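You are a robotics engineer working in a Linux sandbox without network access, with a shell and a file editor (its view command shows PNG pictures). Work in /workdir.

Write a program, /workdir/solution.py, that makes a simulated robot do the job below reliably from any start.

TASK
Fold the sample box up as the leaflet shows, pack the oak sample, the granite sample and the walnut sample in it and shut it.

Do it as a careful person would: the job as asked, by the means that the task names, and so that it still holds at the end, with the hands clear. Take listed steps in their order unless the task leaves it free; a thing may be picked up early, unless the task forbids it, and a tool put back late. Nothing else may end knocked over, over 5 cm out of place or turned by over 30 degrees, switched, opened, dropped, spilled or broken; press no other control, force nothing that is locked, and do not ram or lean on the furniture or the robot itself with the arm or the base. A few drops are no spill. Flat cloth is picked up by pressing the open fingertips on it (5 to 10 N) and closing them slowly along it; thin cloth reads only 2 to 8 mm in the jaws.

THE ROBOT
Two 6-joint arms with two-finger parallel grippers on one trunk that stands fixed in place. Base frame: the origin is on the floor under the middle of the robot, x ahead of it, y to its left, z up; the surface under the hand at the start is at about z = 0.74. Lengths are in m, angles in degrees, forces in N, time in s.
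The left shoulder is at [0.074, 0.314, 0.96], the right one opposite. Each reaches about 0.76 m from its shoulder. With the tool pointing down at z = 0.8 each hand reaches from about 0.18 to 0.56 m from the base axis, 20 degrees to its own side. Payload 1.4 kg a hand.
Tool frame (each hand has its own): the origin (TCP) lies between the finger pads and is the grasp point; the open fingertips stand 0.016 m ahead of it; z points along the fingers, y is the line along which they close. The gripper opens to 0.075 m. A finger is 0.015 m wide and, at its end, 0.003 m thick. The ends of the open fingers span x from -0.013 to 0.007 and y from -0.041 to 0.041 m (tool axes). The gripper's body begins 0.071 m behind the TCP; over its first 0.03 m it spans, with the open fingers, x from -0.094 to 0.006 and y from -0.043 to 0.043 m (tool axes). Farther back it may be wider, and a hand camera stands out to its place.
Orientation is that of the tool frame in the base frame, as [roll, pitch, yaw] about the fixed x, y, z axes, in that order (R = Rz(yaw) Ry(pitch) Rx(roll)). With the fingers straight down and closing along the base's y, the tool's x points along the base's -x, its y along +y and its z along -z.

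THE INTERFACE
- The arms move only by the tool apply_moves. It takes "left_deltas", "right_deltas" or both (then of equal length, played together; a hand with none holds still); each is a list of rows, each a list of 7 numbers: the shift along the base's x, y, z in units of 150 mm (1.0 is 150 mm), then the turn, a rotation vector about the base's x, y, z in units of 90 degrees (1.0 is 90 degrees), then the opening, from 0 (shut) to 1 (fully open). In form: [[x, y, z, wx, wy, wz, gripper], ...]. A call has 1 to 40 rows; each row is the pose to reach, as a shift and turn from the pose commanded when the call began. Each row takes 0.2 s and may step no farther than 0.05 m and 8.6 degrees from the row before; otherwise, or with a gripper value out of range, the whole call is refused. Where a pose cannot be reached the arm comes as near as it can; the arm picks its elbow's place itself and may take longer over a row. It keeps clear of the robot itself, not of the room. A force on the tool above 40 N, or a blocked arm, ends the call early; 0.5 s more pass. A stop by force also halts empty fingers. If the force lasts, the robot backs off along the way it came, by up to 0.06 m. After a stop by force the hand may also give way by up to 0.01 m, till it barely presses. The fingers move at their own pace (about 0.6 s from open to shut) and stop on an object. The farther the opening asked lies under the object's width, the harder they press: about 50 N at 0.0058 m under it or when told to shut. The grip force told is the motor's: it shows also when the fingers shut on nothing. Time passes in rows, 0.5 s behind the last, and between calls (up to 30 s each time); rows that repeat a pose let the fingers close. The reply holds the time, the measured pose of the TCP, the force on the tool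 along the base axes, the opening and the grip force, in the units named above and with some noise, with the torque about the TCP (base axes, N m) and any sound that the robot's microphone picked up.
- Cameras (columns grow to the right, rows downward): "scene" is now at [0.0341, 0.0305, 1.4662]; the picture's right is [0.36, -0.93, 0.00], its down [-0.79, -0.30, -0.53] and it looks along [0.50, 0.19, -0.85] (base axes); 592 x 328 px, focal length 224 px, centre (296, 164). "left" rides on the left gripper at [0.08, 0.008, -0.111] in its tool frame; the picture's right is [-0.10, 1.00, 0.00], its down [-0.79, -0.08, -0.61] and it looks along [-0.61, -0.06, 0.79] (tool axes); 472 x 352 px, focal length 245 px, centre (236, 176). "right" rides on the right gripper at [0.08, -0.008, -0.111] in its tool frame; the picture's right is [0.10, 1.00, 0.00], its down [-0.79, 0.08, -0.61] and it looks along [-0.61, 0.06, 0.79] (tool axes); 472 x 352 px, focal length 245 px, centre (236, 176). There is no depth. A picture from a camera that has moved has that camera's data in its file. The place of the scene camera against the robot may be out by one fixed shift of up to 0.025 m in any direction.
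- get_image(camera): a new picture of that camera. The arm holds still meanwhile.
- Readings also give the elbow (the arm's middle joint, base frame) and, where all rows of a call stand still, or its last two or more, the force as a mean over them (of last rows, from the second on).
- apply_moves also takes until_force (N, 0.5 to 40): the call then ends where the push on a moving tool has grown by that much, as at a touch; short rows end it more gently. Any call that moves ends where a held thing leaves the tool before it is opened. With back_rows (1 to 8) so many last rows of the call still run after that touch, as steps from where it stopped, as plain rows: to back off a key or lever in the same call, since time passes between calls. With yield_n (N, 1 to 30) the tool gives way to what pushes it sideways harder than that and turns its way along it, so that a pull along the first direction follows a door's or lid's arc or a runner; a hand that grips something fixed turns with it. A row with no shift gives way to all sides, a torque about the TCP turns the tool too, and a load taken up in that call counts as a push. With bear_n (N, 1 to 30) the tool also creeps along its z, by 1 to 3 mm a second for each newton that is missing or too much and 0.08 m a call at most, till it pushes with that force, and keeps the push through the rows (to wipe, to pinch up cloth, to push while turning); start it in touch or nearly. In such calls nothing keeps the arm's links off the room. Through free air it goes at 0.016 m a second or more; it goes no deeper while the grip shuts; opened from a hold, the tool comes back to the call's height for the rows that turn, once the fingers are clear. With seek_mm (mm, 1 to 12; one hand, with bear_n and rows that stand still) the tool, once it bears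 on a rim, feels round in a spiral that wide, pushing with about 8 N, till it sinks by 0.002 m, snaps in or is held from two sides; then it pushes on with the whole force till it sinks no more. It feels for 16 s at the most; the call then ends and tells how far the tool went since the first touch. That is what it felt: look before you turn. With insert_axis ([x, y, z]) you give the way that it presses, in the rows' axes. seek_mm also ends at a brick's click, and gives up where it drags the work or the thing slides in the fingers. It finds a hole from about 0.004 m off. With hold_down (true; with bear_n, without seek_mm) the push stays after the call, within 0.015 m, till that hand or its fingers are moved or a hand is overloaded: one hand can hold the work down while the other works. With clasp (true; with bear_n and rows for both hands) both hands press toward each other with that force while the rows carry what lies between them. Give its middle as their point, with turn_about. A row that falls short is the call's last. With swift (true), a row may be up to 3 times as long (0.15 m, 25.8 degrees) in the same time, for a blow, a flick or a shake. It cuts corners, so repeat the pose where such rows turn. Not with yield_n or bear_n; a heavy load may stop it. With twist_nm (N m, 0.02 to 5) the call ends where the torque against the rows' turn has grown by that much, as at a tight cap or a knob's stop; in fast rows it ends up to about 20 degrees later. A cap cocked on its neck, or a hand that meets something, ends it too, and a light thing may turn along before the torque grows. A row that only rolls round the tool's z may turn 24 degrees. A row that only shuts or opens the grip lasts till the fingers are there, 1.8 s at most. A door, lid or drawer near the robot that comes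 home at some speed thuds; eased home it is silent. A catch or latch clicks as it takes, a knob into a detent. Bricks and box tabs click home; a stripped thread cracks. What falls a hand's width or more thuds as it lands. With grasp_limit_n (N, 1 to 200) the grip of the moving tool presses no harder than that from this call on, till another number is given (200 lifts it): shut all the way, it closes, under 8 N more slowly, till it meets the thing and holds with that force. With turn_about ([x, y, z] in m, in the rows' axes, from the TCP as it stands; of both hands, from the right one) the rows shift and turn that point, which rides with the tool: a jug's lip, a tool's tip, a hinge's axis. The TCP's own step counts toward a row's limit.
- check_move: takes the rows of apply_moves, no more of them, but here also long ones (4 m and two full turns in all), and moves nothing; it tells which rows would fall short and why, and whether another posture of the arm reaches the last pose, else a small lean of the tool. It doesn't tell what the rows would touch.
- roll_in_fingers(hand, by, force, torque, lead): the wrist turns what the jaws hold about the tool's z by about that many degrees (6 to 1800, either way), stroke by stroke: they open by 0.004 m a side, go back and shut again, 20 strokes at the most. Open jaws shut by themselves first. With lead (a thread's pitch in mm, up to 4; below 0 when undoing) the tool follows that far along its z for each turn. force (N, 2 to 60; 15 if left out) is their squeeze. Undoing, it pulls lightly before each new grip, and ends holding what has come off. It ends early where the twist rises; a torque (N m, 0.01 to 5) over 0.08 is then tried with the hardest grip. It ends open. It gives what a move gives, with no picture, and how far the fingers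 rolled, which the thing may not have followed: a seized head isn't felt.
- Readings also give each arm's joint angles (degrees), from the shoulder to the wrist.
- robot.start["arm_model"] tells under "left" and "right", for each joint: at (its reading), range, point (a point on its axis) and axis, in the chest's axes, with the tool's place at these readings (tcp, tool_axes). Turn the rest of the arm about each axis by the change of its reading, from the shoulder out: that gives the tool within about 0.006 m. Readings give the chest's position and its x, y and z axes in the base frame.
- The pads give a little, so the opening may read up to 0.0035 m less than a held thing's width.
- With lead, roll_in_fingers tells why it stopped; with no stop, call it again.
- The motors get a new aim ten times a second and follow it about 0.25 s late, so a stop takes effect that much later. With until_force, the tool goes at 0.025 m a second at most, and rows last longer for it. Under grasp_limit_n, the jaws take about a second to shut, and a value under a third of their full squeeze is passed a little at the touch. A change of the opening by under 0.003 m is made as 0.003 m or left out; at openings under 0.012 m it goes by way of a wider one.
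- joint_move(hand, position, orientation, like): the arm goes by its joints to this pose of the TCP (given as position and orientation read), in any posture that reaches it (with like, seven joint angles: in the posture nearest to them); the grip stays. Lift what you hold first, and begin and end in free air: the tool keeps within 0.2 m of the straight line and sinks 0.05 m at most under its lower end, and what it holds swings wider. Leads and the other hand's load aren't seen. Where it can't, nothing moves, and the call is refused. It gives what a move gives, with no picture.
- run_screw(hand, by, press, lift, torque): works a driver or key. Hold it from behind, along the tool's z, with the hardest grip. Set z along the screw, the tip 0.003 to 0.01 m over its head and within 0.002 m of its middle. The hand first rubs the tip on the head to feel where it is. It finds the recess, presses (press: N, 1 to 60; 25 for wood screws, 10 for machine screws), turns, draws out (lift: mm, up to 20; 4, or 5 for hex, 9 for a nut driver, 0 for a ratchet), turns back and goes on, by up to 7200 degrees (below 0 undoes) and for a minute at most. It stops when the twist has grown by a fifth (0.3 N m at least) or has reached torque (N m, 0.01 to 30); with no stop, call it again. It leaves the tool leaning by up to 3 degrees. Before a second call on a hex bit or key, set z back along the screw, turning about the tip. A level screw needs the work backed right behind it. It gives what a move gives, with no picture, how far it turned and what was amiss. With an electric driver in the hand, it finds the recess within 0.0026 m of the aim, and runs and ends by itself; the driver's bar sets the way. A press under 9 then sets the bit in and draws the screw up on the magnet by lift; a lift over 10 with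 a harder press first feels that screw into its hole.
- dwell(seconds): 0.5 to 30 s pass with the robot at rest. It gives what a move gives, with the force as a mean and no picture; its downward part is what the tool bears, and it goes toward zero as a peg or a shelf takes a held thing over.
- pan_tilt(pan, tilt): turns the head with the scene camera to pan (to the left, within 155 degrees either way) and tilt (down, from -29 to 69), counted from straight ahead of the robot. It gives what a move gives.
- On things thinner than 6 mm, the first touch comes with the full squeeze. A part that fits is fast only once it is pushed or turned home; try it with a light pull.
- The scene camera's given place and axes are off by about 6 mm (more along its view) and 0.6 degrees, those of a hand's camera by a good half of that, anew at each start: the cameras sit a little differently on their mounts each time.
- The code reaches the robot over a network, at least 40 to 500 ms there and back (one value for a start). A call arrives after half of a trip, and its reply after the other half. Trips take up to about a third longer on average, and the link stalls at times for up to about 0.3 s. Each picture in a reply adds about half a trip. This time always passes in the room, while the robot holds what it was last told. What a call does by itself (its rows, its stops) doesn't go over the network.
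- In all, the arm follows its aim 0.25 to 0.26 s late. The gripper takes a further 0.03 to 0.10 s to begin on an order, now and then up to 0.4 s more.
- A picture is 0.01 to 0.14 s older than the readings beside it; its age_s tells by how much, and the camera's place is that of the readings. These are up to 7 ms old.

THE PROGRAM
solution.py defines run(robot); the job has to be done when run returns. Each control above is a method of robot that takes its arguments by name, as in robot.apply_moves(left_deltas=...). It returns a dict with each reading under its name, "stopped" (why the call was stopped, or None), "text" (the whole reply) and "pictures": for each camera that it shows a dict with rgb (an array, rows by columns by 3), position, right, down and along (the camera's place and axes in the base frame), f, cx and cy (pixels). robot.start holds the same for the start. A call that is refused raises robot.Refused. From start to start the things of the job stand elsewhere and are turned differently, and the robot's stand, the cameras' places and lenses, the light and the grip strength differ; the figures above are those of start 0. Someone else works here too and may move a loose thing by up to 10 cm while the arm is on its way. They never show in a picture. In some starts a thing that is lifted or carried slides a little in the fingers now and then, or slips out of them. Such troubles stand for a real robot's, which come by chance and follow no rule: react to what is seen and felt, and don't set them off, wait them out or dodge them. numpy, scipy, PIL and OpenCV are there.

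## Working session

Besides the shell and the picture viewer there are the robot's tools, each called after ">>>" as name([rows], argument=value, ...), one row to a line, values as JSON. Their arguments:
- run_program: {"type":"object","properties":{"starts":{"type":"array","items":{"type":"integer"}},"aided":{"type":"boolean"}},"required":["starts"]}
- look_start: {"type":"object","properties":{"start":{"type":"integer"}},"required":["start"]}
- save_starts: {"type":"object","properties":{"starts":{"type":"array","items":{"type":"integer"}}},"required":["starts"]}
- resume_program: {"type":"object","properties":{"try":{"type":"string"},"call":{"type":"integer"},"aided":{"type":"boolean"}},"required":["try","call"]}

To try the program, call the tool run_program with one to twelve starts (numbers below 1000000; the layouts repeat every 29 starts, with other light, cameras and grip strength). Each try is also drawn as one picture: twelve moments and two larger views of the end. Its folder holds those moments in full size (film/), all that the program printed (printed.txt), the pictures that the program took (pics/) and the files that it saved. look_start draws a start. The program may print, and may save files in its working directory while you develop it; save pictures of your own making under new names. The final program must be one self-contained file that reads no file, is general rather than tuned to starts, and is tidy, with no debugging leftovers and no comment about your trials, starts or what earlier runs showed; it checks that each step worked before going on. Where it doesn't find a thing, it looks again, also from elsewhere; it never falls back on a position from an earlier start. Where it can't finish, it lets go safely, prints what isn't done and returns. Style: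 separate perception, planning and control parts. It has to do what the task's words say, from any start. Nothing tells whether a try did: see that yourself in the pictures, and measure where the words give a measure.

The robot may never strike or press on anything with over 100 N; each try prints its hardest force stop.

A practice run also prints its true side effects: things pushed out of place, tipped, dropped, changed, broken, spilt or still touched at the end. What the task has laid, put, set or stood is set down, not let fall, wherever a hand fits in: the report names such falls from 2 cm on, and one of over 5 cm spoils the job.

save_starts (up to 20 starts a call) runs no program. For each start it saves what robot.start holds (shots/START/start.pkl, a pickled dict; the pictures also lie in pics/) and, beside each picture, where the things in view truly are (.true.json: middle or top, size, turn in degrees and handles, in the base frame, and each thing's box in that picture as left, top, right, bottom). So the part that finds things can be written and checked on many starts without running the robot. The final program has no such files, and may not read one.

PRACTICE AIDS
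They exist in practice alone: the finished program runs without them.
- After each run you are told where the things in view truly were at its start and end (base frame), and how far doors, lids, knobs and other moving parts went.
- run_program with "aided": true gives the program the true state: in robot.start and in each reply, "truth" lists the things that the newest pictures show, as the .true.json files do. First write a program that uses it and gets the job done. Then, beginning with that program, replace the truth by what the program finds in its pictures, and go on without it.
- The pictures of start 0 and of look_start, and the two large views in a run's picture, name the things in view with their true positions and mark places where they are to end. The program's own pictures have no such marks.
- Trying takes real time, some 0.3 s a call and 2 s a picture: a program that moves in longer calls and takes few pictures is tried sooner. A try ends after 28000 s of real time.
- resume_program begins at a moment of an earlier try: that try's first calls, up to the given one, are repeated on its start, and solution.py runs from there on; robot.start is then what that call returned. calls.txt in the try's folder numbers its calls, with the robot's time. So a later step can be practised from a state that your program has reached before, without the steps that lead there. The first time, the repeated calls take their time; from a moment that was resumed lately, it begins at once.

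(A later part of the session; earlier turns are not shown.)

```bash
cd /workdir; cat prog/p4_plan.py
```

```text
# ---------------------------------------------------------------------------------------------
# Planning: each planner yields plans, best first. A plan is a list of strokes that begins and
# ends in free air. An aim tells the tool's pose, its opening and the load that it is to exert.
# ---------------------------------------------------------------------------------------------

NOTHING = np.zeros(3)
HARDEST = 200
Aim = namedtuple('Aim', 'T width force torque', defaults=(NOTHING, NOTHING))
Stroke = namedtuple('Stroke', 'aims step hold squeeze exact', defaults=(25, 1, HARDEST, False))
ramp = np.interp


def attitude(yaw=0, lean=0, pitch=0):
    """The hand pointing down: lean rolls it about its x, pitch points it away from its camera."""
    return turn(Z, yaw) @ turn(X, lean) @ turn(Y, -pitch) @ DOWN


def pointing(point, bearing, lean):
    """The hand at a point, leaning so that it points along a bearing, its camera to the side."""
    return pose(point) @ turn(Z, bearing) @ turn(Y, -lean) @ attitude(90)


def tilted(chain, T, deg, about=None):
    """A pose tilted about a point so that the hand comes nearer to the shoulder."""
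    about = T[:3, 3] if about is None else about
    return turn(np.cross(Z, chain.inward(T)), deg, 1000 * about) @ T


def tips(T, width=0, force=NOTHING, torque=NOTHING, finger=0):
    """The aim that puts the middle of the fingertips at T, or the inner face of one finger."""
    tool = T @ shift(0, -finger * width / 2, -TIP)
    return Aim(tool, width, force, torque + np.cross(T[:3, 3] - tool[:3, 3], force))


def lifted(aim, height):
    return Aim(up(aim.T, height), aim.width)


def loaded(aim, share):
    return aim._replace(force=share * aim.force, torque=share * aim.torque)


def moved(plan, T):
    return [stroke._replace(aims=[aim._replace(T=T @ aim.T) for aim in stroke.aims]) for stroke in plan]


def within_reach(chain, q, plan):
    """The harder a plan presses, the farther it has to keep the joints from their stops."""
    aims = [aim for stroke in plan for aim in stroke.aims]
    room = np.radians(3 + 0.2 * max(np.linalg.norm(aim.force) for aim in aims))
    return chain.follows([aim.T for aim in aims], q, room)


def tip_height(aim):
    return 1000 * (apply(aim.T, [0, 0, TIP / 1000])[2] - TABLE)


def aloft(chain, q, aim, height):
    """An aim above the given one with the fingertips at least so high over the table."""
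    T = up(aim.T, max(0, height - tip_height(aim)))
    for pull, tilt in ((0, 0), (20, 0), (40, 0), (60, 10), (90, 15), (120, 25), (160, 30)):
        over = tilted(chain, pose(pull / 1000 * chain.inward(T)) @ T, tilt)
        if chain.follows([over], q):
            return Aim(over, aim.width)
    return Aim(aim.T, aim.width)


# --- looking ---

PARK = {'left': pose([0.26, 0.3, 1.0]) @ attitude(),
        'right': pose([0.27, -0.46, 1.0]) @ attitude(-37)}
CAMERA = np.array([0.08, 0, -0.111])
HEAD_VIEWS = [(-25, 55), (-10, 60), (-40, 50), (-25, 66), (0, 50)]
# Tool poses for calibration, from the point looked at: x, y, z, yaw, lean and pitch.
CALIBRATION_VIEWS = {
    'right': [(-60, 0, 260, 0, 0, -8), (-60, 0, 130, 0, 0, 0), (-30, -130, 100, 0, 55, 25),
              (-60, -50, 100, -40, -10, 10), (0, 40, 140, -85, 0, 0), (0, 60, 250, -80, 0, -5),
              (-20, 110, 110, 0, -50, 30), (60, -30, 130, 30, 10, 30), (20, 0, 150, 10, 25, 5),
              (0, -60, 140, 85, 0, 0), (-20, -70, 250, 75, 0, -5)],
    'left': [(-60, 180, 220, -60, 0, 10), (-40, 130, 140, -60, 0, 25), (-60, 100, 110, -90, 0, 30),
             (-60, 100, 100, -140, 35, 0), (0, 140, 130, -100, 20, 35), (40, 130, 110, -50, 0, 45),
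             (-100, 80, 120, -20, -30, 15), (-100, 60, 100, 0, -35, 10), (20, 130, 110, 30, -45, 0)]}


def calibration_views(chain, point, view):
    T = pose(point) @ shift(*view[:3]) @ attitude(*view[3:])
    for pull in (0, 0.03, 0.06, 0.09):
        yield [Stroke([Aim(pose(pull * chain.inward(T)) @ T, OPEN)])]


def survey_views(chain, point, bearing, height=370):
    """Views of a point from high up, looking along a bearing or against it, the jaws shut."""
    for tilt, aside in itertools.product((0, 8, 16, 24, 32), (0, 20, -20)):
        own = chain.bearing(pose(point))
        for yaw in sorted((bearing + aside, bearing + aside + 180), key=lambda a: abs(wrap(a - own))):
            camera = pose(point) @ turn(Z, yaw) @ shift(-0.4 * height, 0, height) @ attitude(pitch=-8)
            yield [Stroke([Aim(tilted(chain, camera @ pose(-CAMERA), tilt, point), 0)])]


# --- folding a flap that hangs on a panel on the table ---

class Pinch:
    """Folds a flap by closing the jaws across its crease.

    One finger is the anchor: it presses the panel on the table. The other catches the flap's edge
    and drives it up and over, while the hand leans so that the edge does not have to slide. At
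    last the driving fingertip bears on the flap's face, as far from the crease as it can.
    """
    MOST_LEAN = 32

    def __init__(self, name, start, wanted, dip=0):
        panel = PANELS[name]
        self.name, self.dip, self.flat = name, dip, start < 9
        self.start = 0 if self.flat else start
        self.outward = np.cross(Z, panel.axis)
        self.width = max((np.array(panel.outline) - panel.about[:2]) @ self.outward[:2])
        self.anchor = min(70 - 3 * self.flat - self.width * cos(self.start), 67)
        self.top = next((a for a in np.arange(self.start, wanted) if self.barred(a)), wanted)

    def edge(self, angle, inset=0):
        """Where the flap's edge, or a point inside it, lies from the anchor's tip."""
        along = self.width - inset
        return np.array([self.anchor + along * cos(angle) + 1.5 * sin(angle),
                         along * sin(angle) - 1.5 - 1.5 * cos(angle)])

    def sticking_lean(self, angle):
        edge, depth = self.edge(min(angle, 125)), max(self.edge(self.start)[1], 0)
        return heading(edge) - np.degrees(np.arcsin(depth / np.linalg.norm(edge))) - self.dip

    def lean(self, angle):
        bearing = min(heading(self.edge(max(angle, 120), 8)), self.MOST_LEAN)
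        least = ramp(angle, [0, 30, max(70, self.start), 120], [-10, 0, 0, bearing])
        return np.clip(self.sticking_lean(angle), least, bearing)

    def barred(self, angle):
        """Whether the edge would jam on the driving finger, or the flap would lift the anchor."""
        lean = self.lean(angle)
        jams = self.sticking_lean(angle) > self.MOST_LEAN + 2 and angle - lean < 45
        return jams or self.flat and angle >= 50 or angle > 132 and self.anchor < 0.9 * self.width

    def gap(self, angle):
        lean = self.lean(angle)
        points = self.edge(angle, np.linspace(0, self.width, 200)).T - [0, 2.5 * sin(lean)]
        between = points @ [-sin(lean), cos(lean)] >= 0
        between[0] = True
        return (points @ [cos(lean), sin(lean)])[between].max()

    def plans(self, box, middle, flip):
        """middle is the place along the crease; flip tells on which side the camera is."""
        panel = PANELS[self.name]
        for side, pitch, along in itertools.product((flip, -flip), (0, 10, 20, 30), (0, -20, -40)):
            at = np.array(panel.about) * [1, 1, 0] + (middle + along) * np.abs(panel.axis)
            crease = box.pose @ pose(at / 1000, np.c_[panel.axis, self.outward, Z])
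            yield self.plan(crease, side, pitch)

    def plan(self, crease, flip, pitch):
        def jaws(lean, width, press=0, push=0, torque=0, height=0):
            T = (crease @ shift(0, -self.anchor - 2.5, 3 + height) @ turn(X, lean)
                 @ attitude(90 - 90 * flip, 0, pitch) @ shift(-7 * np.sign(pitch), 2.5 * flip))
            return tips(T, width, -press * Z - push * crease[:3, 1], torque * crease[:3, 0], -flip)

        def at(angle, lead, share=1, torque=0):
            lean, gap = self.lean(angle), self.gap(angle)
            press, push = ramp(lean, [20, 32], [26, 23]), ramp(lean, [20, 32], [5, 3])
            aim = jaws(lean, gap - min(lead, 2.5) * (angle > 100), share * press, share * push, torque)
            return aim._replace(width=np.clip(gap - lead, 0, OPEN))

        first, last, torque = self.lean(self.start), self.lean(self.top / 2), -0.3 * self.flat
        angles = np.linspace(self.start, self.top, min(int((self.top - self.start) / 4.5) + 2, 22))[1:]
        early = [a for a in angles if a - self.lean(a) < 62]
        late = angles[len(early):]
        fold = [at(a, 12, torque=ramp(a, [0, 15, 70], [0, 0.2, 0])) for a in early]
        fold += [at(a, ramp(a, [late[0], late[0] + 25], [12, 2.5]),
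                    torque=-0.3 * max(sin(a - 90 - self.lean(a)), 0)) for a in late]
        back = [at(a, 0, share) for a, share in
                zip(np.linspace(self.top, self.top / 2, 8)[1:], np.linspace(0.9, 0.4, 7))]
        landing = [jaws(first, OPEN, press) for press in (0, 2, 4, 5, 6, 9, 14, 20)]
        pressing = jaws(first, OPEN, 26, torque=torque)
        catch = [pressing._replace(width=70), pressing._replace(width=65),
                 at(self.start, 12, torque=torque)]
        return [Stroke([jaws(first, OPEN, height=55), jaws(first, OPEN, height=8), *landing,
                        pressing], 12),
                Stroke(catch, hold=4, squeeze=18 if self.flat else 12),
                Stroke([*fold, *fold[-1:] * 3, *back, jaws(last, OPEN, 8), jaws(last, OPEN),
                        jaws(last, OPEN, height=55)], squeeze=20)]


# --- holding and moving the box ---

def place_for_sides(bench):
    """Both side walls lie clear of the robot's body and of the other things."""
    y = min(bench.right + 0.14, bench.shirt - 0.34)
    return on_table(ramp(y, [-0.47, -0.42], [0.375, 0.395]), y, 48)


def place_for_walls(bench):
    """The lid points to the left hand, and the inner wall overhangs the table's right edge."""
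    y = min(bench.right + 0.145, bench.shirt - 0.33)
    x, yaw = (ramp(y, [-0.47, -0.42, -0.37], at) for at in ([0.36, 0.38, 0.39], [75, 83, 89]))
    return on_table(max(x, bench.front + 0.11), y, yaw)


def place_for_packing(bench):
    """Both hands reach the tray."""
    return on_table(max(0.35, bench.front + 0.07), min(bench.shirt - 0.12, -0.16), 90)


def hold_plans(chain, box):
    """Presses the lid on the table with the shut fingers, leaning out of the other hand's way."""
    point = apply(box.pose, [0.258, 0, 0.004])
    for lean, aside in ((40, 20), (40, 10), (44, 10), (44, 0)):
        T = pointing(point, chain.bearing(pose(point)) - aside, lean)
        yield [Stroke([tips(up(T, 70)), tips(up(T, 8)), tips(T), tips(T, force=-18 * Z)], 15)]


def take_strokes(grip, width=30):
    return [Stroke([tips(up(grip @ shift(z=-50), 20), width), tips(grip @ shift(z=-50), width),
                    tips(grip, width)]),
            Stroke([tips(grip, w) for w in (width / 2, 0)], hold=4)]


def leave_strokes(grip, width=30):
    return [Stroke([tips(grip, w) for w in np.linspace(0, width, 5)[1:]], hold=2),
            Stroke([tips(grip @ shift(z=-60), width)])]


def slide_plans(box, goal):
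    """Takes the box by its far side wall and slides it to a pose.

    It is turned a little short of its goal, so that the lid sweeps clear of the other things.
    """
    yaw, outward = heading(box.pose[:, 0]), 35 * cos(box.angles['side', -1])
    for short, pitch in itertools.product((0.03, 0), (0, -15, 15, -30)):
        grip = shift(30, -101.5 - outward, 22) @ attitude(pitch=pitch)
        x, y = goal[:2, 3] - [0, short]
        way = [on_table(x, y, yaw), on_table(x, y, heading(goal[:, 0])), goal]
        yield [*take_strokes(box.pose @ grip, 50),
               Stroke([tips(up(T @ grip, 1)) for T in way], 12, 2), *leave_strokes(goal @ grip, 50)]


def tray_grip(box, tipped):
    """The grip on the far side wall when the tray is tipped so far about its back crease."""
    return box.pose @ turn(Y, tipped, BACK_CREASE) @ shift(-10, -101.5, 16) @ attitude(pitch=35)


def twisted(box, deg, about):
    return Box(box.pose @ turn(Z, deg, about), box.angles)


def back_wall_plans(box, top):
    """Creases the back wall by tipping the tray up over the lid, and lets it come back.

    Meanwhile the box is twisted on the table as far as the hand needs it.
    """
    def tipping(angle, twist, share=1):
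        now = twisted(start, twist, BACK_CREASE)
        return tips(tray_grip(now, angle), 0, -3 * share * Z,
                    0.3 * share * min(angle / 20, 1) * now.pose[:3, 1])

    twists = itertools.product((0, 5, 10, 15, 20), (0, 10, 20, 30, 40), (0, 5, 10, 15))
    for first, most, last in sorted(twists, key=lambda t: 2 * t[0] + t[1] + 2 * t[2]):
        start, tipped = twisted(box, -first, (-10, -101.5, 0)), box.angles.get('floor', 0)
        there = [tipping(a, (first + most) * a / top) for a in np.linspace(tipped, top, 24)]
        back = [tipping((0.44 + 0.56 * s) * top, first + last + s * (most - last), s)
                for s in np.linspace(1, 0, 13)]
        yield [*take_strokes(tray_grip(start, tipped), 40), Stroke(there, hold=12),
               Stroke(back, hold=2), *leave_strokes(back[-1].T @ shift(z=TIP))]


def drag_plans(box, goal):
    """Takes the tipped tray by its far side wall and drags the box to a pose, the lid down."""
    for twist in (0, 3, 5):
        first, last = (tray_grip(place, box.angles['floor'])
                       for place in (box, twisted(Box(goal, {}), twist, BACK_CREASE)))
        yield [*take_strokes(first, 40), Stroke([tips(last)], 12, 2), *leave_strokes(last)]


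def carry_plans(box, goal):
    """Takes the tray by its far side wall, levels it and sets it down at a pose."""
    tipped, there = box.angles.get('floor', 0), Box(goal, {})
    for twist in (0, 5, 10, 15, 20):
        start = twisted(box, -twist, (-10, -101.5, 0))
        lower = [tips(tray_grip(start, a)) for a in np.linspace(tipped, min(tipped, 10), 6)]
        over = tips(up(tray_grip(there, min(tipped, 6)), 10))
        yield [*take_strokes(tray_grip(start, tipped), 40), Stroke(lower),
               Stroke([lifted(lower[-1], 6), over, tips(tray_grip(there, 0), force=-2 * Z)], 15, 2),
               *leave_strokes(tray_grip(there, 0))]


# --- the ears and the front wall ---

SEAT = 12


def ear_plans(chain, box, name, top):
    """One finger sweeps the ear inward and pinches it against its side wall.

    At first the finger slides toward the crease, so that its push does not turn the box.
    """
    end, s = 1 if name[0] == 'back ear' else -1, name[1]
    start, wall = box.angles.get(name, 0), frame(box, ('side', s))
    crease = wall @ from_axes(np.array([end * 73.2, s * 127, 1.5]) / 1000,
                              [-end * X, np.cross(-s * Y, -end * X), -s * Y])
    finger = np.sign(crease[:3, 1] @ wall[:3, 2])

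    def at(angle, tilt, clear=7, share=1):
        radius = ramp(angle, [0, 70, 110], [52, 38, 42])
        along = -radius * cos(angle) - 1.5 * sin(angle)
        inward = radius * sin(angle) - 1.5 * cos(angle) - ramp(angle, [60, 95], [6, 0])
        across = cos(angle) * ramp(clear, [0, 3], [angle < 90, 1])
        drag = ramp(angle - start, [0, 20, 70, 100], [0, 1.2, 1, 0])
        force = share * 0.026 * max(angle - start + 10, 0) * (
            sin(angle) * crease[:3, 0] + across * wall[:3, 2])
        force += share * drag * (cos(angle) * crease[:3, 0] - sin(angle) * wall[:3, 2])
        T = tilted(chain, crease @ shift(along - ramp(angle, [0, 70], [0, 7]), finger * inward), tilt)
        return tips(T, max(inward + 1.5 + clear, 4), force, finger=finger)

    for tilt in (0, 4, -4, 8, -8, 12, -12, 16, 20):
        first, last = at(start - 14, tilt, share=0), at(80, tilt, 8, 0)
        back = zip(np.linspace(top - 10, 95, 6), np.linspace(0.8, 0, 6))
        yield [Stroke([lifted(first, 50), first]),
               Stroke([at(a, tilt, ramp(a, [110, 140], [7, 0])) for a in np.linspace(start, top, 22)],
                      hold=4),
               Stroke([*(at(a, tilt, -1.5, share) for a, share in back), last, lifted(last, 50)])]


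def front_grip(box, u, z, lean=0, pitch=22):
    """The jaws across the front wall, with the camera toward the robot."""
    return box.pose @ shift(u, 0, z) @ attitude(-90, lean, ramp(lean, [-30, 0, 20], [2, 8, pitch]))


def front_point(angles, name, radius, depth=0):
    """The place (u, z) on a panel of the front so far from its crease and under its outer face."""
    face = frame(Box(np.eye(4), dict(zip(('front', 'top', 'inner'), angles))), name)
    return 1000 * apply(face, np.array([PANELS[name].about[0] - radius, 0, depth]) / 1000)[::2]


def front_force(box, angle, normal, along=0):
    """A force on a panel of the front that stands at an angle: on its face, and toward its root."""
    return box.pose[:3, :3] @ turn(Y, angle)[:3, :3] @ [along, 0, normal]


def front_plans(box, plan):
    for pitch, aside in ((22, 12), (28, 12), (28, 20), (34, 20), (34, 28)):
        yield plan(Box(box.pose @ shift(y=aside), box.angles), pitch)


def raise_plan(box, pitch):
    """One finger lifts the front wall by the inner wall's edge, and overbends it so that it goes
    slack. The other then backs it just under its top, while the hand leans to crease it there."""
    moment, start = 0.28, box.angles.get('front', 0)

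    def on_edge(front, normal, along, out=0, depth=20, steep=-2):
        angles = front, *np.minimum(0.3 * (front - start), 9) * np.ones(2)
        T = front_grip(box, *front_point(angles, 'inner', 48 + out),
                       min(22, 90 - sum(angles) - steep), pitch)
        return tips(T @ shift(z=depth), ramp(front, [6, 40], [OPEN, 30]),
                    front_force(box, sum(angles), normal, along), finger=-1)

    def backed(front, top, foot, head, steep=3, play=0):
        """foot and head are the shares of the full moment in the wall's two creases."""
        angles = front, top, 11 * head
        lean = 90 - sum(angles) - steep
        anchor = front_point(angles, 'front', WALL - 9, CARD + play / 2)
        width = (anchor - front_point(angles, 'inner', 48)) @ [cos(lean), sin(lean)]
        force = front_force(box, front, (foot - head) * moment / 0.049)
        return tips(front_grip(box, *anchor, lean), width + play / 2, force,
                    (foot + 4 * head) / 5 * moment * box.pose[:3, 1], 1)

    first, free = on_edge(start, 0, 0, 15), backed(44, 42, 0, 0, 6, 24)
    lift = [on_edge(a, ramp(a - start, [0, 25, 65], [0, 1.5, 2.7]),
                    ramp(a, [0, 25, 45, 65], [5.5, 5, 2.5, 2]), 0, ramp(a, [45, 84], [20, 30]))
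            for a in np.linspace(start, 84, 22)]
    deeper = [on_edge(70, 1.5, 1, 0, 32, 3), on_edge(58, 0.5, 0.5, 0, 34, 8),
              on_edge(58, 0.5, 1, 0, 61, 8)]
    bend = [backed(*state) for state in
            ((70, 10, 1, 0.6, 7, 8), (88, 13, 1.1, 1, 5, 2), (88, 26, 1, 1), (82, 38, 0.8, 1),
             (68, 54, 0.5, 1), (54, 70, 0.2, 1), (40, 86, 0, 1, 2))]
    return [Stroke([lifted(first, 70), first, on_edge(start, 0, 0), lift[0]], 15, 2),
            Stroke(lift + deeper, 8), Stroke(bend, 10, 4),
            Stroke([backed(42, 62, 0, 0.4), backed(44, 42, 0, 0, 6, 6), free], 10),
            Stroke([lifted(free, 80)])]


def roll_plan(box, pitch):
    """One finger pushes the creased inner wall over into the tray, and the jaws close the fold.

    The front wall has to stand upright against the ears, no more and no less, by the time the
    inner wall comes down on them. The outer finger keeps it there.
    """
    def on_face(front, top, inner, radius, push, press, lean, gap=0, out=0):
        angles = front, max(top, box.angles['top']), max(inner, box.angles['inner'])
        u, z = front_point(angles, 'inner', radius, -out)
        T = front_grip(box, u, z, lean, pitch) @ shift(-7, -ramp(lean, [0, 20], [0, 3]))
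        width = min((u + 78.5 + gap) / cos(lean) - ramp(lean, [0, 20], [0, 3]), 60)
        return tips(T, width, front_force(box, 90, push, press), finger=1)

    first = on_face(42, 42, 0, 32, 0, 0, 22, 150, 25)
    upright = [on_face(*state) for state in (
        (42, 42, 0, 32, 0, 0, 22, 150), (58, 46, 2, 32, 1.8, 0.4, 20, 100),
        (73, 53, 4, 32, 2.6, 1.3, 20, 60), (85, 61, 6, 33, 3, 2.4, 20, 24))]
    level = [on_face(87, 68, 8, 34, 2.4, 3.8, 18, 12), on_face(88, 78, 10, 35, 1.3, 6, 14, 3)]
    down = [on_face(89, 88, 13, 36, 0.5, 8, 10), on_face(90, 96, 22, 37, 0.3, 9, 6),
            on_face(90, 96, 40, 38, 1, 8, 3),
            tips(front_grip(box, -63, SEAT), 31, front_force(box, 90, 1.2, 6))]
    shut = [tips(front_grip(box, -73.1, SEAT), w, front_force(box, 90, 1, 3)) for w in (11, 0)]
    return [Stroke([lifted(first, 50), first]), Stroke(upright, 8, exact=True),
            Stroke(level, 6, exact=True), Stroke(down, 6, exact=True), Stroke(shut, 3, 4),
            *seat_strokes(box)]


def seat_strokes(box):
    """With the rolled wall lightly in the jaws, pushes down, so that the tabs find their slots."""
    high, low = front_grip(box, -73.1, SEAT), front_grip(box, -73.1, 5)
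    push = [tips(high, 0, -16 * Z)] * 4 + [tips(low, 0, -16 * Z)] * 3
    return [Stroke(push + [tips(low)], 4, 1, 14), *leave_strokes(low, 70)]


def seat_plans(box):
    yield take_strokes(front_grip(box, -73.1, SEAT), 50) + seat_strokes(box)


def click_plans(box, aside):
    """Presses on the top of the rolled wall, so that its tabs go home."""
    T = box.pose @ shift(-72, aside, 54) @ attitude(-30)
    yield [Stroke([tips(up(T, 40)), tips(T)], 12),
           *(Stroke([tips(T, force=-press * Z)], hold=3) for press in (8, 16, 28)),
           Stroke([tips(T), tips(up(T, 40))])]
```

```bash
cd /workdir; cat prog/p6_job.py
```

```text
# ---------------------------------------------------------------------------------------------
# The job. Each step begins with what is known of the box, and looks at what it has done.
# ---------------------------------------------------------------------------------------------

ROLLED = {'front': 90, 'top': 90, 'inner': 90, ('side', 1): 91, ('side', -1): 91,
          ('front ear', 1): 90, ('front ear', -1): 90}


def sprung_back(top):
    """The angle at which a crease comes to rest after it has been bent to top."""
    return top * ramp(top, [90, 120, 160], [0.45, 0.52, 0.56])


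class Job:
    def __init__(self, rig):
        self.rig, self.left, self.right = rig, rig.left, rig.right
        self.box, self.bench, self.holding = Box(None, {}), None, False

    def steps(self):
        return [('finding the blank', self.get_ready),
                ('folding up the far side', self.fold_far_side),
                ('folding up the near side', self.fold_near_side),
                ('folding in the front ears', lambda: self.fold_ears('front ear')),
                ('rolling over the front wall', self.roll_front_wall),
                ('locking the front wall', self.lock_front_wall),
                ('folding in the back ears', lambda: self.fold_ears('back ear')),
                ('folding up the back wall', self.fold_back_wall),
                ('folding the wings and the tuck flap', self.fold_lid_flaps),
                ('setting the box out for packing', self.set_out)]

    # --- keeping track of the box ---

    def angle(self, name):
        return self.box.angles.get(name, 0)

    def headroom(self):
        """How high over the table the fingertips pass everything."""
        if self.box.pose is None:
            return 150
        return max(100, 45 + 1000 * (np.concatenate(corners(self.box))[:, 2].max() - TABLE))

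    def park(self, *arms):
        for arm in arms:
            self.rig.park(arm, self.headroom())

    def search(self, unsure={}):
        """Looks all over the table for the box, with the head."""
        self.let_go()
        self.park(*self.rig.arms)
        for pan, tilt in HEAD_VIEWS:
            self.rig.call('pan_tilt', pan=pan, tilt=tilt)
            picture = self.rig.picture()
            fit = track_box([picture], find_box(picture, self.box.angles, unsure), unsure, 12)
            if convincing(fit) and (self.bench or find_bench(picture)):
                self.box = fit.box
                return picture
        raise Trouble('the box is nowhere to be seen')

    def view(self, arm, point, bearing):
        plan = self.rig.choose(arm, survey_views(arm.chain, point, bearing), self.headroom())
        self.rig.travel(arm, plan[0].aims[0], self.headroom())
        return self.rig.picture(arm)

    def look(self, unsure={}, u=0, other=None):
        """Looks at the box, about the point u of its middle line, and measures the unsure angles.

        other is a second guess: changed angles and their unsure ranges.
        """
        for _ in range(2):
            point, yaw = apply(self.box.pose, [u / 1000, 0, 0]), heading(self.box.pose[:, 0])
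            pictures = [self.view(self.right, point, yaw + by) for by in (90, 0)]
            fits = [track_box(pictures, bent(self.box, angles), ranges)
                    for angles, ranges in [({}, unsure)] + [other] * bool(other)]
            fit = max(fits, key=lambda f: f.found * f.share)
            if convincing(fit):
                self.box = fit.box
                return
            self.search(unsure)
        raise Trouble('the box does not look as it should')

    def approach(self, arm, planner):
        """Brings the hand to the start of a plan, and makes sure that the box is still there."""
        sure = False
        for _ in range(4):
            plan = self.rig.choose(arm, planner(self.box), self.headroom())
            hover = plan[0].aims[0]
            self.rig.travel(arm, hover, max(self.headroom(), tip_height(hover) + 30))
            arm.trim()
            fit = refit_box([self.rig.picture(arm)], self.box, 2, (6, 4, 3, 2))
            if fit.share > 0.4 and apart(fit.box.pose, self.box.pose)[0] < 6:
                return moved(plan, fit.box.pose @ inverse(self.box.pose))
            if sure:
                return plan
            before = self.box.pose
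            if arm is self.left:
                self.park(arm)
            self.look()
            sure = apart(before, self.box.pose)[0] < 6
        raise Trouble('the box keeps moving')

    def work(self, planner):
        """Carries out a plan with the right hand, and tells whether it went to its end."""
        plan = self.approach(self.right, planner)
        try:
            self.rig.perform(self.right, plan)
        except Halted:
            self.rig.back_off(self.right)
            return False
        return True

    # --- getting ready ---

    def calibrate(self, arm, point, slack):
        pictures = []
        for view in CALIBRATION_VIEWS[arm.name]:
            for plan in calibration_views(arm.chain, point, view):
                if arm.chain.follows([plan[0].aims[0].T], arm.last.q):
                    self.rig.travel(arm, plan[0].aims[0])
                    pictures.append(self.rig.picture(arm))
                    break
        self.park(arm)
        return calibrate_arm(arm.nominal, pictures, self.box, slack)

    def get_ready(self):
        """Finds the blank and the bench, and calibrates the right arm and the head on the blank."""
        self.search()
        before = self.box.pose
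        result = self.calibrate(self.right, before[:3, 3], 20)
        picture = self.search()
        if result is None or apart(before, self.box.pose)[0] > 8:
            raise Trouble('the right hand sees the blank unclearly')
        offsets, self.box = result
        self.right.correct(offsets)
        self.rig.head_error = picture.error(fit_camera(picture, self.box, 40).cameras[0])
        picture.correct(self.rig.head_error)
        self.bench = find_bench(picture)
        if self.bench is None:
            raise Trouble('the edges of the table are not seen')

    def calibrate_left(self):
        self.park(self.right)
        result = self.calibrate(self.left, apply(self.box.pose, [0.13, 0, 0]), 0.7)
        before = self.box.pose
        self.look()
        if result is None or apart(before, self.box.pose)[0] > 5:
            raise Trouble('the left hand sees the box unclearly')
        self.left.correct(result[0])

    # --- placing and holding the box ---

    def slide_to(self, goal, slack=15):
        for _ in range(4):
            distance, angle = apart(self.box.pose, goal)
            if distance < slack and angle < 6:
                return
            self.let_go()
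            planner = drag_plans if self.angle('floor') > 10 else slide_plans
            if self.work(lambda box: planner(box, goal)):
                self.box = Box(goal, self.box.angles)
            self.look()
        raise Trouble('the box does not slide to its place')

    def hold_lid(self):
        if self.left.mount is None:
            self.calibrate_left()
        if not self.holding:
            plan = self.approach(self.left, lambda box: hold_plans(self.left.chain, box))
            self.holding = True
            self.rig.perform(self.left, plan)

    def let_go(self):
        if self.holding:
            self.holding = False
            self.rig.move({self.left: [lifted(self.left.last.aim, h) for h in (0, 30)]}, 15)
            self.park(self.left)

    # --- folding ---

    def fold_flap(self, name, top, enough, middle, flip, u):
        """Overbends a flap, pass by pass, till it stays up far enough.

        middle is the place along its crease, flip the camera's side and u where to look.
        """
        for count in range(9):
            start = self.angle(name)
            if start >= enough:
                return
            pinch = Pinch(name, start, top, count % 3 if start < 9 else 0)
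            self.work(lambda box: pinch.plans(box, middle, flip))
            unsure = {name: (pinch.start - 6, max(start, sprung_back(pinch.top)) + 25)}
            if pinch.top > 90:
                unsure.update({ear: (-45, 10) for ear in NAMES if PANELS[ear].parent == name})
            self.look(unsure, u)
            if start > enough - 12:
                top += 2
        if self.angle(name) < enough - 4:
            raise Trouble('a flap does not stay up')

    def fold_far_side(self):
        """The side is first raised where the blank lies, to have a handle for sliding it."""
        self.fold_flap(('side', -1), 132, 56, 0, -1, 0)
        self.slide_to(place_for_sides(self.bench), 25)
        self.fold_flap(('side', -1), 157, 84, 0, -1, 0)

    def fold_near_side(self):
        self.slide_to(place_for_sides(self.bench), 25)
        self.fold_flap(('side', 1), 157, 84, 0, 1, 0)

    def fold_ears(self, kind):
        self.slide_to(place_for_walls(self.bench))
        self.hold_lid()
        for name in (kind, 1), (kind, -1):
            for top in (158, 162, 166, 170):
                start = self.angle(name)
                if start < 76:
                    self.work(lambda box: ear_plans(self.right.chain, box, name, top))
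                    self.look({name: (start - 10, 115), ('side', name[1]): (75, 100)},
                              40 if kind == 'back ear' else -40)
            if self.angle(name) < 76:
                raise Trouble('an ear does not stay in')

    def raise_front_wall(self):
        self.slide_to(place_for_walls(self.bench))
        self.hold_lid()
        for _ in range(3):
            if self.angle('top') + self.angle('inner') > 25:
                return
            self.work(lambda box: front_plans(box, raise_plan))
            self.box = bent(self.box, {'front': 45, 'top': 42, 'inner': 3})
            self.look({'front': (0, 66), 'top': (0, 66)}, -50, ({'top': 0}, {'front': (0, 66)}))
        raise Trouble('the front wall does not stay up')

    def roll_front_wall(self):
        self.raise_front_wall()
        self.rig.sounds = ''
        for _ in range(4):
            self.work(lambda box: front_plans(box, roll_plan))
            self.box = bent(self.box, {'front': 55, 'top': 45})
            self.look({'front': (36, 72), 'top': (21, 66), 'inner': (0, 75)}, -30, (ROLLED, {}))
            if self.angle('front') > 80:
                return
        raise Trouble('the inner wall does not stay in')

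    def lock_front_wall(self):
        self.hold_lid()
        for count, aside in enumerate((0, 0, 40, -40)):
            if count and 'click' not in self.rig.sounds:
                self.work(seat_plans)
            if 'click' not in self.rig.sounds:
                self.work(lambda box: click_plans(box, aside))
        self.look()
        if 'click' not in self.rig.sounds:
            raise Trouble('the tabs do not click home')

    def fold_back_wall(self):
        """Leaves the lid flat on the table, with the tray tipped up on the creased back wall."""
        self.let_go()
        for top in (92, 92, 96):
            if self.angle('floor') > 28:
                return
            self.work(lambda box: back_wall_plans(box, top))
            self.box = bent(self.box, {'floor': 40, 'back': 0})
            self.look({'floor': (0, 60)}, 110, ({'floor': 0, 'back': 40}, {'back': (0, 60)}))
        if self.angle('floor') <= 28:
            raise Trouble('the back wall does not stay up')

    def fold_lid_flaps(self):
        self.slide_to(place_for_walls(self.bench), 18)
        for s in (1, -1):
            self.fold_flap(('wing', s), 166, 90, 208, s, 200)
        self.fold_flap('tuck', 120, 55, 30, 1, 240)

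    def set_out(self):
        """Sets the tray on its floor where both hands reach it."""
        goal = place_for_packing(self.bench)
        for _ in range(4):
            distance, angle = apart(self.box.pose, goal)
            if distance < 22 and angle < 8 and self.angle('floor') < 4:
                return
            opening = self.angle('floor') + self.angle('back')
            if self.work(lambda box: carry_plans(box, goal)):
                self.box = Box(goal, self.box.angles)
            self.box = bent(self.box, {'floor': 0, 'back': opening})
            self.look({'back': (20, 60)}, 40, ({'floor': opening, 'back': 0}, {'floor': (20, 60)}))
        raise Trouble('the box does not stand where it should')

    # --- trouble ---

    def withdraw(self):
        """Lets go of everything and takes the hands away."""
        self.let_go()
        self.park(*self.rig.arms)

    def attempt(self, step):
        """Does a step. After trouble it clears the view, looks anew and tries again."""
        for left in (2, 1, 0):
            try:
                return step()
            except Trouble:
                if not left:
                    raise
                self.withdraw()
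                if self.bench:
                    self.look()


def run(robot):
    job = Job(Rig(robot))
    steps = job.steps()
    try:
        while steps:
            job.attempt(steps[0][1])
            del steps[0]
    except Trouble as trouble:
        print(f'Stopped because {trouble}. Not done: ' + ', '.join(what for what, _ in steps) + '.')
    try:
        job.withdraw()
    except Trouble as trouble:
        print(f'The hands are not parked, because {trouble}.')
```

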